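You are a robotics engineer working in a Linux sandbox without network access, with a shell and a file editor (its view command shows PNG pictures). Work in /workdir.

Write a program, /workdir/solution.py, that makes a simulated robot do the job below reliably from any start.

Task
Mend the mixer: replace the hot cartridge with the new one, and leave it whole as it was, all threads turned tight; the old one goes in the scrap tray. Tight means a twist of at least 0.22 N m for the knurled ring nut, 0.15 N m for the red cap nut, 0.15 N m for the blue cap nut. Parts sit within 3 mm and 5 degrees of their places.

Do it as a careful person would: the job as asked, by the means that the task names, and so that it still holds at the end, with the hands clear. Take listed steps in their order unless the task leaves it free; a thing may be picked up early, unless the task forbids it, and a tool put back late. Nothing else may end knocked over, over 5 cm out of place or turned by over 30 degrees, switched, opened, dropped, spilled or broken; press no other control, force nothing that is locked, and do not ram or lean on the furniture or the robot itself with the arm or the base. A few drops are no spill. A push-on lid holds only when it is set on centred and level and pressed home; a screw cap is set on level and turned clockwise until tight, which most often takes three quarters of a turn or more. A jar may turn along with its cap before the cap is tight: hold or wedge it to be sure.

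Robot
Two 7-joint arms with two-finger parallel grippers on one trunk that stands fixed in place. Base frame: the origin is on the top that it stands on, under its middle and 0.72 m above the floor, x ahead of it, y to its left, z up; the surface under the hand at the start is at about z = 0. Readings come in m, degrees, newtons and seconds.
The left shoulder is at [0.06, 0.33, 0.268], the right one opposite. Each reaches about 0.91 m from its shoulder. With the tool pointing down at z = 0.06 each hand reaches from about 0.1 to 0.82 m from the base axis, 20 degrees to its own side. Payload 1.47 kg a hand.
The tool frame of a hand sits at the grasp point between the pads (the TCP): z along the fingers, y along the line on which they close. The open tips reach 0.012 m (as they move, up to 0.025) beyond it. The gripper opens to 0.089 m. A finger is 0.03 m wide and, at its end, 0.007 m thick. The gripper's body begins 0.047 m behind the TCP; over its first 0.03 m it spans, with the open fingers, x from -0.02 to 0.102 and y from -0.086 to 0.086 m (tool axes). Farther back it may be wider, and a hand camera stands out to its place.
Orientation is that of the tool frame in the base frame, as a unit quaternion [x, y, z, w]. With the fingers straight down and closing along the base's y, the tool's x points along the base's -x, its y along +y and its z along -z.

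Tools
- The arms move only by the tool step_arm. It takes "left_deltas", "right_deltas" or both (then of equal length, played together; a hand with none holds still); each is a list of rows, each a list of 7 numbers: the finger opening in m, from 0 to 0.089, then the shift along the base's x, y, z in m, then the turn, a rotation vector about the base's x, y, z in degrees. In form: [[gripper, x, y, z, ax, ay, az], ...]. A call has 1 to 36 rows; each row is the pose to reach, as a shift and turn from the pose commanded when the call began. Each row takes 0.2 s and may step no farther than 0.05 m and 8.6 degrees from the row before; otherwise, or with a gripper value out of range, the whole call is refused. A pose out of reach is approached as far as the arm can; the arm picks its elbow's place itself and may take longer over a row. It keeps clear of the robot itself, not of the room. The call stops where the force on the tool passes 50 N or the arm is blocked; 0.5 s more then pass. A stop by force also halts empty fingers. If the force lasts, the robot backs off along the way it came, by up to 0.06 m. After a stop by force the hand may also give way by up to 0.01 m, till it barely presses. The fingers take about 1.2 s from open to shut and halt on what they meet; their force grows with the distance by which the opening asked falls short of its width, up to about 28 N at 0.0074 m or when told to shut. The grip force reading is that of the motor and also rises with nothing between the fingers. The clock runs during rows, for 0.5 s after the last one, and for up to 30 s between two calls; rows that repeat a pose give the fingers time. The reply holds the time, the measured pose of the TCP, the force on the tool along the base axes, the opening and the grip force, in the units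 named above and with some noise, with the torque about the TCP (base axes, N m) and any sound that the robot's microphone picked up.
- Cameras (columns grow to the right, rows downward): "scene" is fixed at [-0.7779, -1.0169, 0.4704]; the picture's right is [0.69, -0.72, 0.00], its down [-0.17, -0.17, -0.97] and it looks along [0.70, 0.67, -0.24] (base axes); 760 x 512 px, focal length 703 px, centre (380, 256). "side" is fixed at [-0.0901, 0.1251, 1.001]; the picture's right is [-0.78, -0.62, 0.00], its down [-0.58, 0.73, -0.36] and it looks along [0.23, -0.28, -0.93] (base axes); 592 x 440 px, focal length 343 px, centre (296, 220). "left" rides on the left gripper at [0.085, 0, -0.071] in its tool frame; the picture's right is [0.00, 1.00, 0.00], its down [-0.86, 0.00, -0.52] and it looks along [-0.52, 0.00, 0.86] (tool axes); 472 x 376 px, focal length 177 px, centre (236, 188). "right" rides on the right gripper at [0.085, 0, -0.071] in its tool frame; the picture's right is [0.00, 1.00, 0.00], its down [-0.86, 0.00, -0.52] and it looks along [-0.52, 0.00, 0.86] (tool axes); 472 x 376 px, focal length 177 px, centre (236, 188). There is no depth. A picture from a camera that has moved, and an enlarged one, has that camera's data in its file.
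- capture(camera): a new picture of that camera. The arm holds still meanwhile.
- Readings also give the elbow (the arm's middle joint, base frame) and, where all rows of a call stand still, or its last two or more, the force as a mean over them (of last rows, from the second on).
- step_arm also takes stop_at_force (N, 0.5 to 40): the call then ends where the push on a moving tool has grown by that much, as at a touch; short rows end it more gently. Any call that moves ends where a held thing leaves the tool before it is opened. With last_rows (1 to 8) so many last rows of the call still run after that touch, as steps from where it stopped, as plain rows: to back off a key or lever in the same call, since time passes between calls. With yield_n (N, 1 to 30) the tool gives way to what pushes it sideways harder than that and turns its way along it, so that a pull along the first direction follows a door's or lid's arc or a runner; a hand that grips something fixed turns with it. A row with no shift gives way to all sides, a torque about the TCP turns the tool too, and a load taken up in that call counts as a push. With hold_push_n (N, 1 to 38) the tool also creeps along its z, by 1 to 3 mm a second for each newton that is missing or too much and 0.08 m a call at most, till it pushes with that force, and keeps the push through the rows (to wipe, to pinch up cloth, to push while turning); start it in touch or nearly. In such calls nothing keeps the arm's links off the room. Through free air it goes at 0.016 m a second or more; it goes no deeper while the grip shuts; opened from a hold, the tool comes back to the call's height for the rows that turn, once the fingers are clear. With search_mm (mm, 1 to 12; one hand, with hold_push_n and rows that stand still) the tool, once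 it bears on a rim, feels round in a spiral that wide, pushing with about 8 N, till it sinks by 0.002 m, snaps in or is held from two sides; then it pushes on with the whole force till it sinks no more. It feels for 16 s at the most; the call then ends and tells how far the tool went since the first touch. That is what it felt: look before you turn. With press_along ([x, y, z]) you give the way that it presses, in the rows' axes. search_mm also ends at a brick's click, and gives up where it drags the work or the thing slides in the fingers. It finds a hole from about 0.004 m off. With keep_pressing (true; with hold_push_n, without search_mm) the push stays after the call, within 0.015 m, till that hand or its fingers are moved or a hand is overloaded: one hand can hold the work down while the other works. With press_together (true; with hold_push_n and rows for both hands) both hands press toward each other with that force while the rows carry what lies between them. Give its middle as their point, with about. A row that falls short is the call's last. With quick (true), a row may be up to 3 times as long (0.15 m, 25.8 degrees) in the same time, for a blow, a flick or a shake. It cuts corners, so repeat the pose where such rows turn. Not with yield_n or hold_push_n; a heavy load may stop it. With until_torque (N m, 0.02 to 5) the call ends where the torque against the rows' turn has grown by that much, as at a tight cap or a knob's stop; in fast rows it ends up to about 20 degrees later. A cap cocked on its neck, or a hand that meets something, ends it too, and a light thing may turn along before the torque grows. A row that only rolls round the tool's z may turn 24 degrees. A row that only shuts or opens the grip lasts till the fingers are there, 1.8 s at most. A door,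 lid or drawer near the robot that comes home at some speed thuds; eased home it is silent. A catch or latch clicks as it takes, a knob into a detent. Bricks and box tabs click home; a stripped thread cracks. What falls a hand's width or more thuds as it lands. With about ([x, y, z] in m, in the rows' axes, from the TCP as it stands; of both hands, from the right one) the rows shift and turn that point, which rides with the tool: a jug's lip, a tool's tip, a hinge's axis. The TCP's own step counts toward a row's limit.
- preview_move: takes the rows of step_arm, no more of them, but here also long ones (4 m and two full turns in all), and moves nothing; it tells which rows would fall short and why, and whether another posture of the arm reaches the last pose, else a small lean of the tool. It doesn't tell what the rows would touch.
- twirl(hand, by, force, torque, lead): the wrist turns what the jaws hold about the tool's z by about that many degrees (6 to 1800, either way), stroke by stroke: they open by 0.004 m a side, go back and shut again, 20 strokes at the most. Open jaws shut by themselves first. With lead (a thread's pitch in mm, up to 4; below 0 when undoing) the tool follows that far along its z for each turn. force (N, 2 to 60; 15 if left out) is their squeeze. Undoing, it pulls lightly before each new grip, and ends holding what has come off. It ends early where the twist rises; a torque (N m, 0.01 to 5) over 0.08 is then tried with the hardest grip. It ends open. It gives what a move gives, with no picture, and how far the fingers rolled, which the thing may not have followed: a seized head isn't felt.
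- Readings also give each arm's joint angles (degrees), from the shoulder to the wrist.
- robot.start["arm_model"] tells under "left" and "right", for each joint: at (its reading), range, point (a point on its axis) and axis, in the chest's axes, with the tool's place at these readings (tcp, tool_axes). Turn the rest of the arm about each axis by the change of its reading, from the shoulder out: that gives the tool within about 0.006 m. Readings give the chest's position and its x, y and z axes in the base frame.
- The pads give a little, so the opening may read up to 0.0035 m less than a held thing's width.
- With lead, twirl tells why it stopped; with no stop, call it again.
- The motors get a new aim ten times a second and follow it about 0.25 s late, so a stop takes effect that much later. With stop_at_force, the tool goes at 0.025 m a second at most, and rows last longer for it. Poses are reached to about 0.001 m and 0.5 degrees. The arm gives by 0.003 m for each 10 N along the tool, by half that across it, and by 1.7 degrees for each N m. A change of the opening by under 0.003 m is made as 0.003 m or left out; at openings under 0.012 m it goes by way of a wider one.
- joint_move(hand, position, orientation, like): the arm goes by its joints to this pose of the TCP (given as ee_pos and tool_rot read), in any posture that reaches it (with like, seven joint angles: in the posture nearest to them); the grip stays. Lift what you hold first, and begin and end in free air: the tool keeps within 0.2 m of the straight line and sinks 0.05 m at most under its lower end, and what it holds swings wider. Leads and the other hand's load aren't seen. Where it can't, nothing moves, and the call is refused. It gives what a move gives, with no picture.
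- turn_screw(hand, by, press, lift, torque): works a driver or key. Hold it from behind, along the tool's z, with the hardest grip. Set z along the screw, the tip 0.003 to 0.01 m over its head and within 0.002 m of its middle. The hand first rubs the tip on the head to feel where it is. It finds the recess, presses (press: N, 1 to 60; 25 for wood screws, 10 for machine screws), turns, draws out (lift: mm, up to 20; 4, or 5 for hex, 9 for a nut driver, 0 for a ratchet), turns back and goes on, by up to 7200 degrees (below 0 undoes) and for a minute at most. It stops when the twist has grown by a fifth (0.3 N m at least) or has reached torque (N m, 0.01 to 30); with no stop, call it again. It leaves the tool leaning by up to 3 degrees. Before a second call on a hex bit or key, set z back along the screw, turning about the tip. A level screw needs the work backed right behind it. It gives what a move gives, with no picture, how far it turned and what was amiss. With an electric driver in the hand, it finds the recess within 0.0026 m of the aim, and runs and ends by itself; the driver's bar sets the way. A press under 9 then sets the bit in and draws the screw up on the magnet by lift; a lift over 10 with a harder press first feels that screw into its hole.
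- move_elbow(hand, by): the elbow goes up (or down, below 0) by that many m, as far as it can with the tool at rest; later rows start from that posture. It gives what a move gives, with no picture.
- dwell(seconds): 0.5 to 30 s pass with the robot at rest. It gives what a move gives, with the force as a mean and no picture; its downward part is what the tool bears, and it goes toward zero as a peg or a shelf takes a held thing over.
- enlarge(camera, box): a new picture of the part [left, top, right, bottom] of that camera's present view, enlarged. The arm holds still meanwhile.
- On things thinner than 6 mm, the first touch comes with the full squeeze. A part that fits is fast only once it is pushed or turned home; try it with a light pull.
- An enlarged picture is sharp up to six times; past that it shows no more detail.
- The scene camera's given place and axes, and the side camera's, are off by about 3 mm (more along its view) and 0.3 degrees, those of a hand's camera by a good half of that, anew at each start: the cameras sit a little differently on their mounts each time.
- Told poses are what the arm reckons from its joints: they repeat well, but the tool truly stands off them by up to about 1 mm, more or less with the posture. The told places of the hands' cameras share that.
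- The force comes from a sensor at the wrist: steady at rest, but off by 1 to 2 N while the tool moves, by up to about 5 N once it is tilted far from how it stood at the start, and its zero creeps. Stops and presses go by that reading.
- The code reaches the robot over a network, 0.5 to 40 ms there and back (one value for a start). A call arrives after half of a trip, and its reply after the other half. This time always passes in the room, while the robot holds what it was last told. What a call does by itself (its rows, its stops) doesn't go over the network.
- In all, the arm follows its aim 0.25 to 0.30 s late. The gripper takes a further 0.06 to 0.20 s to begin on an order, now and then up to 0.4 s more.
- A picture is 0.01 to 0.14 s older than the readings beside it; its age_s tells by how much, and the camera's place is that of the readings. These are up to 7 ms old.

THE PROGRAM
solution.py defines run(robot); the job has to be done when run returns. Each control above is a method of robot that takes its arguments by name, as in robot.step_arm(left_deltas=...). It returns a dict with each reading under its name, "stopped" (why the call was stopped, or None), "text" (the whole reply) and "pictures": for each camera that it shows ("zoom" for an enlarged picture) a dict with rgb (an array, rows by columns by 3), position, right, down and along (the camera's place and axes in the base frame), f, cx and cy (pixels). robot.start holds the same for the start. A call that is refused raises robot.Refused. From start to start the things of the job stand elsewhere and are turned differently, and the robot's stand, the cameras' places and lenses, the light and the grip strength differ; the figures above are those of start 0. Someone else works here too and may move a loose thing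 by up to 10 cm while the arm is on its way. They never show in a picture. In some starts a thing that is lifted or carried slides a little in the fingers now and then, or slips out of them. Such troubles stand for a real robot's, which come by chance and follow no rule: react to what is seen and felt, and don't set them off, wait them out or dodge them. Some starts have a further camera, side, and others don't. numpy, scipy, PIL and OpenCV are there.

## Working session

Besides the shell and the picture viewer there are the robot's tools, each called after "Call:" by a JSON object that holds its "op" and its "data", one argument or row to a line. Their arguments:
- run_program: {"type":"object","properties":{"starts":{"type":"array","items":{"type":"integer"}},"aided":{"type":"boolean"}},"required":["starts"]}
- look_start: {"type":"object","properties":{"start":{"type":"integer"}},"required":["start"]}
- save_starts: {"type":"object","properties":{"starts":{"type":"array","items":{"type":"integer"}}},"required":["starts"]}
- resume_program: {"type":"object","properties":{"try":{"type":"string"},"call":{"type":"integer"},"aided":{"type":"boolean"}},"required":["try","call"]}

Start 0 reads:
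time: 0.0
left_ee_pos: [0.3179, -0.0433, 0.3761]
left_tool_rot: [0.0, 1.0, -0.001, 0.001]
left_ft_force: [0.0, 0.0, -0.1]
left_moment: [0.0, 0.01, 0.0]
left_opening: 0.0887
left_finger_force: 0.1
left_joint angles: [43.4, -4.2, 11.4, 97.3, 0.8, 86.8, -125.2]
left_elbow: [0.0738, 0.3019, 0.564]
right_ee_pos: [0.366, -0.4856, 0.3218]
right_tool_rot: [0.002, 1.0, 0.0, 0.001]
right_ft_force: [0.0, 0.0, -0.1]
right_moment: [0.0, 0.01, 0.0]
right_opening: 0.0887
right_finger_force: 0.0
right_joint angles: [-59.7, -30.0, 25.1, 126.5, 12.5, 81.2, 140.7]
right_elbow: [0.0261, -0.228, 0.546]
chest position: [-0.0002, 0.0001, 0.2681]
chest axes: [[1.0, 0.0, 0.0], [0.0, 1.0, 0.0], [0.0, 0.0, 1.0]]
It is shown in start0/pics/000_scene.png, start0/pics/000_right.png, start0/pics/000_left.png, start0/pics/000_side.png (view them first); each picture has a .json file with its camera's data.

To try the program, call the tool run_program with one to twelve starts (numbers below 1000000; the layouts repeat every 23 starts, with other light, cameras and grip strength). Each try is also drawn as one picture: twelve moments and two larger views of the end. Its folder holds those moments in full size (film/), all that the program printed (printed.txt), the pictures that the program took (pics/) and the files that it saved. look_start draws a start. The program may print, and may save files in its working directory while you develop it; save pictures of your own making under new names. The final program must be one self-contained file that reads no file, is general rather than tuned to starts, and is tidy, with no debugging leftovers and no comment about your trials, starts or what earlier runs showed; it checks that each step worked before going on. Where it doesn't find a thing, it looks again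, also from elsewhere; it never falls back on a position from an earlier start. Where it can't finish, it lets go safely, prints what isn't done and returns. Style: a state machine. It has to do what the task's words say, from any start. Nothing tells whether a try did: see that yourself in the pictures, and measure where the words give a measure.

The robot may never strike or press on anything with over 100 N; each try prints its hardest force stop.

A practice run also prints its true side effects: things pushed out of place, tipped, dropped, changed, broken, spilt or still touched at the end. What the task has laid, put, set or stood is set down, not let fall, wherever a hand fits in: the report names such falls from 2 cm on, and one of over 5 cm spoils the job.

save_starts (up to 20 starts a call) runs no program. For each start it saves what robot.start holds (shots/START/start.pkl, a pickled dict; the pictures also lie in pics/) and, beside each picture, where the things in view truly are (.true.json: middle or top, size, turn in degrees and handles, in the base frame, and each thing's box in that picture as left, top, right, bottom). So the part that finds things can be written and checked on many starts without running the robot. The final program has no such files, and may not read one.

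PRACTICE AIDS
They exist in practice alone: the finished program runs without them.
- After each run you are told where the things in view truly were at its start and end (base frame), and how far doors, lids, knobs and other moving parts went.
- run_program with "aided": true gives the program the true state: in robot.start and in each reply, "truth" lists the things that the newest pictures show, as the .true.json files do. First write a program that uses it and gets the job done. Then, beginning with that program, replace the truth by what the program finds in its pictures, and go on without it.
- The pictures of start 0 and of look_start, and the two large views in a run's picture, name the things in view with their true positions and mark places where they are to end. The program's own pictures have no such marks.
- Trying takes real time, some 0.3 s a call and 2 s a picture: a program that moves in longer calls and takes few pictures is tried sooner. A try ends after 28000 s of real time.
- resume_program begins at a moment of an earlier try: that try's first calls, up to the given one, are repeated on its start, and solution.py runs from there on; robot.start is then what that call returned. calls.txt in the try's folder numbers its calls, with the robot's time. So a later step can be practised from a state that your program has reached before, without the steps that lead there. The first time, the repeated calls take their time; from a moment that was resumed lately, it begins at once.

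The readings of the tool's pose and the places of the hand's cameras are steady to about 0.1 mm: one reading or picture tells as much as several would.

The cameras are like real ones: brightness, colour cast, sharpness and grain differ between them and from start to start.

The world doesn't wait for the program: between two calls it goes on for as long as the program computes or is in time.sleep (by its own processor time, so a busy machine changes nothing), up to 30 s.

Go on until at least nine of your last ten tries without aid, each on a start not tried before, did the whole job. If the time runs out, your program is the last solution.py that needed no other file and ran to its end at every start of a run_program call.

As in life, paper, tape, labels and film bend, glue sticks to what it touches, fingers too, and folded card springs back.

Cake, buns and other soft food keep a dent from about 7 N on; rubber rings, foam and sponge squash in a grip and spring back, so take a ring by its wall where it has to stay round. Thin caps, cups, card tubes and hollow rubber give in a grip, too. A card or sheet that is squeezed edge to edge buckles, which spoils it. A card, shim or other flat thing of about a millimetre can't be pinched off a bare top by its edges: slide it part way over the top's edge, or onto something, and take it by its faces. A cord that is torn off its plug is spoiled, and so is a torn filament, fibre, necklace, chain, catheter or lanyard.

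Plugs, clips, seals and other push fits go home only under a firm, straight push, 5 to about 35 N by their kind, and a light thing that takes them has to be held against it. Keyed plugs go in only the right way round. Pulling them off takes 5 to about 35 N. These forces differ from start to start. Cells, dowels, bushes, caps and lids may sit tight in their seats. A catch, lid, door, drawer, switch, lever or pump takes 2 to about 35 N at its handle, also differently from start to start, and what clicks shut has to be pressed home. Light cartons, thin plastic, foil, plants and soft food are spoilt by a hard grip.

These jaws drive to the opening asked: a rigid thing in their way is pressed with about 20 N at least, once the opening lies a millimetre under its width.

```bash
cd /workdir; ls -laR . | head -50; cat start0/pics/*.json; nproc; free -g; python3 -V; pip list 2>/dev/null
```

```text
.:
total 16
drwxr-xr-x  4 agent agent 4096 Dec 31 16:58 .
drwxr-xr-x 22 root  root  4096 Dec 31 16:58 ..
drwxr-xr-x  2 agent agent 4096 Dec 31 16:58 pics
drwxr-xr-x  3 agent agent 4096 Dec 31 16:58 start0

./pics:
total 8
drwxr-xr-x 2 agent agent 4096 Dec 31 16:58 .
drwxr-xr-x 4 agent agent 4096 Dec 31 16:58 ..

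./start0:
total 12
drwxr-xr-x 3 agent agent 4096 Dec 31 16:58 .
drwxr-xr-x 4 agent agent 4096 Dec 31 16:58 ..
drwxr-xr-x 2 agent agent 4096 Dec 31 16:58 pics

./start0/pics:
total 1548
drwxr-xr-x 2 agent agent   4096 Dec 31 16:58 .
drwxr-xr-x 3 agent agent   4096 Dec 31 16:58 ..
-rw-r--r-- 1 agent agent    197 Jan  1  1970 000_left.json
-rw-r--r-- 1 agent agent 279175 Jan  1  1970 000_left.png
-rw-r--r-- 1 agent agent    196 Jan  1  1970 000_right.json
-rw-r--r-- 1 agent agent 260656 Jan  1  1970 000_right.png
-rw-r--r-- 1 agent agent    199 Jan  1  1970 000_scene.json
-rw-r--r-- 1 agent agent 581511 Jan  1  1970 000_scene.png
-rw-r--r-- 1 agent agent    199 Jan  1  1970 000_side.json
-rw-r--r-- 1 agent agent 432927 Jan  1  1970 000_side.png
{"position": [0.2323, -0.0435, 0.4464], "right": [0.0008, 1.0, 0.0001], "down": [0.8547, -0.0007, 0.5191], "along": [0.5191, -0.0003, -0.8547], "f": 177.4, "cx": 236.0, "cy": 188.0, "age_s": 0.042}{"position": [0.2809, -0.4858, 0.3923], "right": [0.0055, 1.0, 0.0017], "down": [0.8544, -0.0056, 0.5196], "along": [0.5196, -0.0014, -0.8544], "f": 177.4, "cx": 236.0, "cy": 188.0, "age_s": 0.04}{"position": [-0.7779, -1.0169, 0.4704], "right": [0.6933, -0.7206, 0.0], "down": [-0.1733, -0.1667, -0.9706], "along": [0.6995, 0.673, -0.2405], "f": 703.4, "cx": 380.0, "cy": 256.0, "age_s": 0.056}{"position": [-0.0901, 0.1251, 1.001], "right": [-0.7813, -0.6242, 0.0], "down": [-0.5819, 0.7283, -0.3619], "along": [0.2259, -0.2827, -0.9322], "f": 343.2, "cx": 296.0, "cy": 220.0, "age_s": 0.056}2
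               total        used        free      shared  buff/cache   available
Mem:               3           0           3           0           0           3
Swap:              0           0           0
Python 3.13.15
```

View /workdir/start0/pics/000_scene.png

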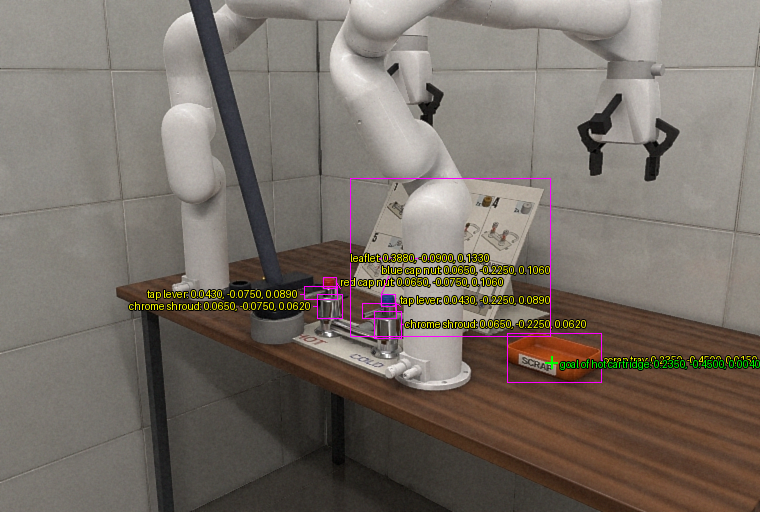

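View /workdir/start0/pics/000_right.png

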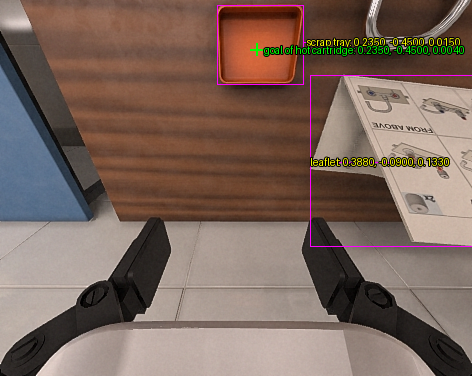

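View /workdir/start0/pics/000_left.png

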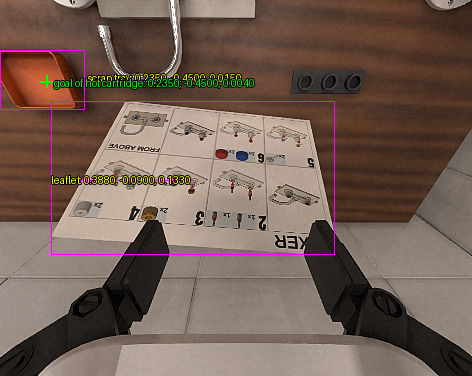

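View /workdir/start0/pics/000_side.png

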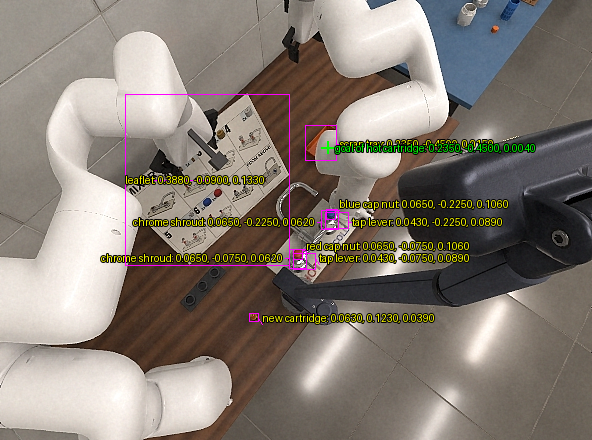

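Call:
{"op": "save_starts", "data": {
  "starts": [0,1,2,3,4,5,6,7,8,9,10,11,12,13,14,15,16,17,18,19]
}}

```text
shots/0: start.pkl, pics/000_scene.true.json, pics/000_right.true.json, pics/000_left.true.json, pics/000_side.true.json
shots/1: start.pkl, pics/000_scene.true.json, pics/000_right.true.json, pics/000_left.true.json, pics/000_side.true.json
shots/2: start.pkl, pics/000_scene.true.json, pics/000_right.true.json, pics/000_left.true.json, pics/000_side.true.json
shots/3: start.pkl, pics/000_scene.true.json, pics/000_right.true.json, pics/000_left.true.json, pics/000_side.true.json
shots/4: start.pkl, pics/000_scene.true.json, pics/000_right.true.json, pics/000_left.true.json, pics/000_side.true.json
shots/5: start.pkl, pics/000_scene.true.json, pics/000_right.true.json, pics/000_left.true.json, pics/000_side.true.json
shots/6: start.pkl, pics/000_scene.true.json, pics/000_right.true.json, pics/000_left.true.json, pics/000_side.true.json
shots/7: start.pkl, pics/000_scene.true.json, pics/000_right.true.json, pics/000_left.true.json, pics/000_side.true.json
shots/8: start.pkl, pics/000_scene.true.json, pics/000_right.true.json, pics/000_left.true.json, pics/000_side.true.json
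shots/9: start.pkl, pics/000_scene.true.json, pics/000_right.true.json, pics/000_left.true.json, pics/000_side.true.json
shots/10: start.pkl, pics/000_scene.true.json, pics/000_right.true.json, pics/000_left.true.json, pics/000_side.true.json
shots/11: start.pkl, pics/000_scene.true.json, pics/000_right.true.json, pics/000_left.true.json, pics/000_side.true.json
shots/12: start.pkl, pics/000_scene.true.json, pics/000_right.true.json, pics/000_left.true.json, pics/000_side.true.json
shots/13: start.pkl, pics/000_scene.true.json, pics/000_right.true.json, pics/000_left.true.json, pics/000_side.true.json
shots/14: start.pkl, pics/000_scene.true.json, pics/000_right.true.json, pics/000_left.true.json, pics/000_side.true.json
shots/15: start.pkl, pics/000_scene.true.json, pics/000_right.true.json, pics/000_left.true.json, pics/000_side.true.json
shots/16: start.pkl, pics/000_scene.true.json, pics/000_right.true.json, pics/000_left.true.json, pics/000_side.true.json
shots/17: start.pkl, pics/000_scene.true.json, pics/000_right.true.json, pics/000_left.true.json, pics/000_side.true.json
shots/18: start.pkl, pics/000_scene.true.json, pics/000_right.true.json, pics/000_left.true.json, pics/000_side.true.json
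shots/19: start.pkl, pics/000_scene.true.json, pics/000_right.true.json, pics/000_left.true.json, pics/000_side.true.json
```

```bash
cd /workdir; python3 -c "
import numpy, scipy, PIL, cv2; print(numpy.__version__, scipy.__version__, PIL.__version__, cv2.__version__)"; python3 -c "import matplotlib" ; ls; ls -R shots | head -40
```

```text
2.3.5 1.16.1 12.3.0 4.12.0
pics
shots
start0
shots:
0
1
10
11
12
13
14
15
16
17
18
19
2
3
4
5
6
7
8
9

shots/0:
pics
start.pkl

shots/0/pics:
000_left.json
000_left.png
000_left.true.json
000_right.json
000_right.png
000_right.true.json
000_scene.json
000_scene.png
000_scene.true.json
000_side.json
000_side.png
000_side.true.json
Traceback (most recent call last):
  File "<string>", line 1, in <module>
    import matplotlib
ModuleNotFoundError: No module named 'matplotlib'
```

Call:
{"op": "save_starts", "data": {
  "starts": [20,21,22,23,24,25,26,27,28,29,30,31,32,33,34,35,36,37,38,39]
}}

```text
shots/20: start.pkl, pics/000_scene.true.json, pics/000_right.true.json, pics/000_left.true.json, pics/000_side.true.json
shots/21: start.pkl, pics/000_scene.true.json, pics/000_right.true.json, pics/000_left.true.json, pics/000_side.true.json
shots/22: start.pkl, pics/000_scene.true.json, pics/000_right.true.json, pics/000_left.true.json, pics/000_side.true.json
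shots/23: start.pkl, pics/000_scene.true.json, pics/000_right.true.json, pics/000_left.true.json, pics/000_side.true.json
shots/24: start.pkl, pics/000_scene.true.json, pics/000_right.true.json, pics/000_left.true.json, pics/000_side.true.json
shots/25: start.pkl, pics/000_scene.true.json, pics/000_right.true.json, pics/000_left.true.json, pics/000_side.true.json
shots/26: start.pkl, pics/000_scene.true.json, pics/000_right.true.json, pics/000_left.true.json, pics/000_side.true.json
shots/27: start.pkl, pics/000_scene.true.json, pics/000_right.true.json, pics/000_left.true.json, pics/000_side.true.json
shots/28: start.pkl, pics/000_scene.true.json, pics/000_right.true.json, pics/000_left.true.json, pics/000_side.true.json
shots/29: start.pkl, pics/000_scene.true.json, pics/000_right.true.json, pics/000_left.true.json, pics/000_side.true.json
shots/30: start.pkl, pics/000_scene.true.json, pics/000_right.true.json, pics/000_left.true.json, pics/000_side.true.json
shots/31: start.pkl, pics/000_scene.true.json, pics/000_right.true.json, pics/000_left.true.json, pics/000_side.true.json
shots/32: start.pkl, pics/000_scene.true.json, pics/000_right.true.json, pics/000_left.true.json, pics/000_side.true.json
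shots/33: start.pkl, pics/000_scene.true.json, pics/000_right.true.json, pics/000_left.true.json, pics/000_side.true.json
shots/34: start.pkl, pics/000_scene.true.json, pics/000_right.true.json, pics/000_left.true.json, pics/000_side.true.json
shots/35: start.pkl, pics/000_scene.true.json, pics/000_right.true.json, pics/000_left.true.json, pics/000_side.true.json
shots/36: start.pkl, pics/000_scene.true.json, pics/000_right.true.json, pics/000_left.true.json, pics/000_side.true.json
shots/37: start.pkl, pics/000_scene.true.json, pics/000_right.true.json, pics/000_left.true.json, pics/000_side.true.json
shots/38: start.pkl, pics/000_scene.true.json, pics/000_right.true.json, pics/000_left.true.json, pics/000_side.true.json
shots/39: start.pkl, pics/000_scene.true.json, pics/000_right.true.json, pics/000_left.true.json, pics/000_side.true.json
```

```bash
cd /workdir; cat shots/0/pics/000_side.true.json; echo; cat shots/0/pics/000_scene.true.json; python3 -c "
import pickle, pprint
s=pickle.load(open('shots/0/start.pkl','rb'))
for k,v in s.items():
    if k=='pictures':
        for c,p in v.items(): print(c,{a:(b if a!='rgb' else b.shape) for a,b in p.items()})
    else: print(k, ':', v)
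"
```

```text
{"time_s": 0.0, "things": [{"name": "new cartridge", "centre": [0.063, 0.123, 0.039], "size": [0.02, 0.02, 0.078], "yaw": 151.0, "tilt": 0, "foot_top_z": [0.0, 0.078], "box": [249, 313, 258, 321]}, {"name": "chrome shroud", "centre": [0.065, -0.075, 0.062], "size": [0.046, 0.046, 0.036], "yaw": -90.0, "tilt": 0, "foot_top_z": [0.044, 0.08], "box": [289, 249, 306, 268]}, {"name": "tap lever", "centre": [0.043, -0.075, 0.089], "size": [0.028, 0.072, 0.018], "yaw": -90.0, "tilt": 0, "foot_top_z": [0.08, 0.098], "box": [293, 253, 315, 269]}, {"name": "chrome shroud", "centre": [0.065, -0.225, 0.062], "size": [0.046, 0.046, 0.036], "yaw": -90.0, "tilt": 0, "foot_top_z": [0.044, 0.08], "box": [321, 210, 338, 229]}, {"name": "tap lever", "centre": [0.043, -0.225, 0.089], "size": [0.028, 0.072, 0.018], "yaw": -90.0, "tilt": 0, "foot_top_z": [0.08, 0.098], "box": [325, 212, 348, 228]}, {"name": "red cap nut", "centre": [0.065, -0.075, 0.106], "size": [0.024, 0.024, 0.016], "yaw": -90.0, "tilt": 0, "foot_top_z": [0.098, 0.114], "box": [293, 249, 302, 259]}, {"name": "blue cap nut", "centre": [0.065, -0.225, 0.106], "size": [0.024, 0.024, 0.016], "yaw": -90.0, "tilt": 0, "foot_top_z": [0.098, 0.114], "box": [326, 209, 335, 219]}, {"name": "scrap", "top": [0.235, -0.45, 0.004], "size": [0.124, 0.094], "yaw": -90.0}, {"name": "leaflet", "centre": [0.388, -0.09, 0.133], "size": [0.42, 0.193, 0.265], "yaw": -96.0, "tilt": 0, "foot_top_z": [0.0, 0.265], "box": [125, 94, 289, 265]}, {"name": "scrap tray", "centre": [0.235, -0.45, 0.015], "size": [0.13, 0.1, 0.03], "yaw": -90.0, "tilt": 0, "foot_top_z": [0.0, 0.03], "box": [305, 125, 336, 160]}]}
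{"time_s": 0.0, "things": [{"name": "new cartridge", "centre": [0.063, 0.123, 0.039], "size": [0.02, 0.02, 0.078], "yaw": 151.0, "tilt": 0, "foot_top_z": [0.0, 0.078]}, {"name": "chrome shroud", "centre": [0.065, -0.075, 0.062], "size": [0.046, 0.046, 0.036], "yaw": -90.0, "tilt": 0, "foot_top_z": [0.044, 0.08], "box": [317, 294, 342, 318]}, {"name": "tap lever", "centre": [0.043, -0.075, 0.089], "size": [0.028, 0.072, 0.018], "yaw": -90.0, "tilt": 0, "foot_top_z": [0.08, 0.098], "box": [304, 286, 337, 299]}, {"name": "chrome shroud", "centre": [0.065, -0.225, 0.062], "size": [0.046, 0.046, 0.036], "yaw": -90.0, "tilt": 0, "foot_top_z": [0.044, 0.08], "box": [374, 311, 401, 338]}, {"name": "tap lever", "centre": [0.043, -0.225, 0.089], "size": [0.028, 0.072, 0.018], "yaw": -90.0, "tilt": 0, "foot_top_z": [0.08, 0.098], "box": [362, 303, 396, 318]}, {"name": "red cap nut", "centre": [0.065, -0.075, 0.106], "size": [0.024, 0.024, 0.016], "yaw": -90.0, "tilt": 0, "foot_top_z": [0.098, 0.114], "box": [323, 277, 336, 288]}, {"name": "blue cap nut", "centre": [0.065, -0.225, 0.106], "size": [0.024, 0.024, 0.016], "yaw": -90.0, "tilt": 0, "foot_top_z": [0.098, 0.114], "box": [381, 294, 395, 306]}, {"name": "scrap", "top": [0.235, -0.45, 0.004], "size": [0.124, 0.094], "yaw": -90.0}, {"name": "leaflet", "centre": [0.388, -0.09, 0.133], "size": [0.42, 0.193, 0.265], "yaw": -96.0, "tilt": 0, "foot_top_z": [0.0, 0.265], "box": [350, 178, 550, 336]}, {"name": "scrap tray", "centre": [0.235, -0.45, 0.015], "size": [0.13, 0.1, 0.03], "yaw": -90.0, "tilt": 0, "foot_top_z": [0.0, 0.03], "box": [507, 333, 601, 382]}]}stopped : None
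text : time: 0.0
left_ee_pos: [0.3179, -0.0433, 0.3761]
left_tool_rot: [0.0, 1.0, -0.001, 0.001]
left_ft_force: [0.0, 0.0, -0.1]
left_moment: [0.0, 0.01, 0.0]
left_opening: 0.0887
left_finger_force: 0.1
left_joint angles: [43.4, -4.2, 11.4, 97.3, 0.8, 86.8, -125.2]
left_elbow: [0.0738, 0.3019, 0.564]
right_ee_pos: [0.366, -0.4856, 0.3218]
right_tool_rot: [0.002, 1.0, 0.0, 0.001]
right_ft_force: [0.0, 0.0, -0.1]
right_moment: [0.0, 0.01, 0.0]
right_opening: 0.0887
right_finger_force: 0.0
right_joint angles: [-59.7, -30.0, 25.1, 126.5, 12.5, 81.2, 140.7]
right_elbow: [0.0261, -0.228, 0.546]
chest position: [-0.0002, 0.0001, 0.2681]
chest axes: [[1.0, 0.0, 0.0], [0.0, 1.0, 0.0], [0.0, 0.0, 1.0]]
time : 0.0
left_ee_pos : [0.3179, -0.0433, 0.3761]
left_tool_rot : [0.0, 1.0, -0.001, 0.001]
left_ft_force : [0.0, 0.0, -0.1]
left_moment : [0.0, 0.01, 0.0]
left_opening : 0.0887
left_finger_force : 0.1
left_joint angles : [43.4, -4.2, 11.4, 97.3, 0.8, 86.8, -125.2]
left_elbow : [0.0738, 0.3019, 0.564]
right_ee_pos : [0.366, -0.4856, 0.3218]
right_tool_rot : [0.002, 1.0, 0.0, 0.001]
right_ft_force : [0.0, 0.0, -0.1]
right_moment : [0.0, 0.01, 0.0]
right_opening : 0.0887
right_finger_force : 0.0
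right_joint angles : [-59.7, -30.0, 25.1, 126.5, 12.5, 81.2, 140.7]
right_elbow : [0.0261, -0.228, 0.546]
chest position : [-0.0002, 0.0001, 0.2681]
chest axes : [[1.0, 0.0, 0.0], [0.0, 1.0, 0.0], [0.0, 0.0, 1.0]]
scene {'position': array([-0.7779, -1.0169,  0.4704]), 'right': array([ 0.6933, -0.7206,  0.    ]), 'down': array([-0.1733, -0.1667, -0.9706]), 'along': array([ 0.6995,  0.673 , -0.2405]), 'f': 703.4, 'cx': 380.0, 'cy': 256.0, 'age_s': 0.056, 'rgb': (512, 760, 3)}
right {'position': array([ 0.2809, -0.4858,  0.3923]), 'right': array([0.0055, 1.    , 0.0017]), 'down': array([ 0.8544, -0.0056,  0.5196]), 'along': array([ 0.5196, -0.0014, -0.8544]), 'f': 177.4, 'cx': 236.0, 'cy': 188.0, 'age_s': 0.04, 'rgb': (376, 472, 3)}
left {'position': array([ 0.2323, -0.0435,  0.4464]), 'right': array([8.e-04, 1.e+00, 1.e-04]), 'down': array([ 8.547e-01, -7.000e-04,  5.191e-01]), 'along': array([ 5.191e-01, -3.000e-04, -8.547e-01]), 'f': 177.4, 'cx': 236.0, 'cy': 188.0, 'age_s': 0.042, 'rgb': (376, 472, 3)}
side {'position': array([-0.0901,  0.1251,  1.001 ]), 'right': array([-0.7813, -0.6242,  0.    ]), 'down': array([-0.5819,  0.7283, -0.3619]), 'along': array([ 0.2259, -0.2827, -0.9322]), 'f': 343.2, 'cx': 296.0, 'cy': 220.0, 'age_s': 0.056, 'rgb': (440, 592, 3)}
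arm_model : {'left': {'at': [43.43, -4.23, 11.36, 97.26, 0.81, 86.79, -125.24], 'range': [[-175.0, 175.0], [-116.0, 118.0], [-175.0, 175.0], [-3.0, 181.0], [-175.0, 175.0], [-95.0, 178.0], [-175.0, 175.0]], 'point': [[0.06, 0.33, 0.0], [0.06, 0.33, 0.0], [0.0443, 0.3448, 0.2922], [0.0745, 0.302, 0.296], [0.2736, 0.0188, 0.3548], [0.2736, 0.0188, 0.3548], [0.3176, -0.0433, 0.2579]], 'axis': [[0.0, 0.0, -1.0], [0.6875, 0.7262, 0.0], [0.0535, -0.0507, -0.9973], [0.8166, 0.577, 0.0145], [-0.5768, 0.8151, 0.0544], [0.8163, 0.5777, 0.0005], [-0.0013, 0.001, 1.0]], 'slides': [False, False, False, False, False, False, False], 'tcp': [0.3178, -0.0435, 0.1081], 'tool_axes': [[-1.0, -0.0008, -0.0013], [-0.0008, 1.0, -0.001], [0.0013, -0.001, -1.0]]}, 'right': {'at': [-59.66, -30.02, 25.12, 126.51, 12.5, 81.25, 140.74], 'range': [[-175.0, 175.0], [-116.0, 118.0], [-175.0, 175.0], [-3.0, 181.0], [-175.0, 175.0], [-95.0, 178.0], [-175.0, 175.0]], 'point': [[0.06, -0.33, 0.0], [0.06, -0.33, 0.0], [-0.0141, -0.2035, 0.2537], [0.026, -0.2277, 0.2775], [0.3068, -0.4373, 0.3006], [0.3068, -0.4373, 0.3006], [0.3656, -0.4856, 0.2037]], 'axis': [[0.0, 0.0, 1.0], [0.863, 0.5052, 0.0], [-0.2528, 0.4318, 0.8658], [0.5957, 0.7746, -0.2124], [0.7632, -0.6283, -0.151], [0.6357, 0.7719, 0.0016], [0.0019, 0.0005, -1.0]], 'slides': [False, False, False, False, False, False, False], 'tcp': [0.3659, -0.4855, 0.0539], 'tool_axes': [[-1.0, 0.0038, -0.0019], [0.0038, 1.0, 0.0005], [0.0019, 0.0005, -1.0]]}}
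```

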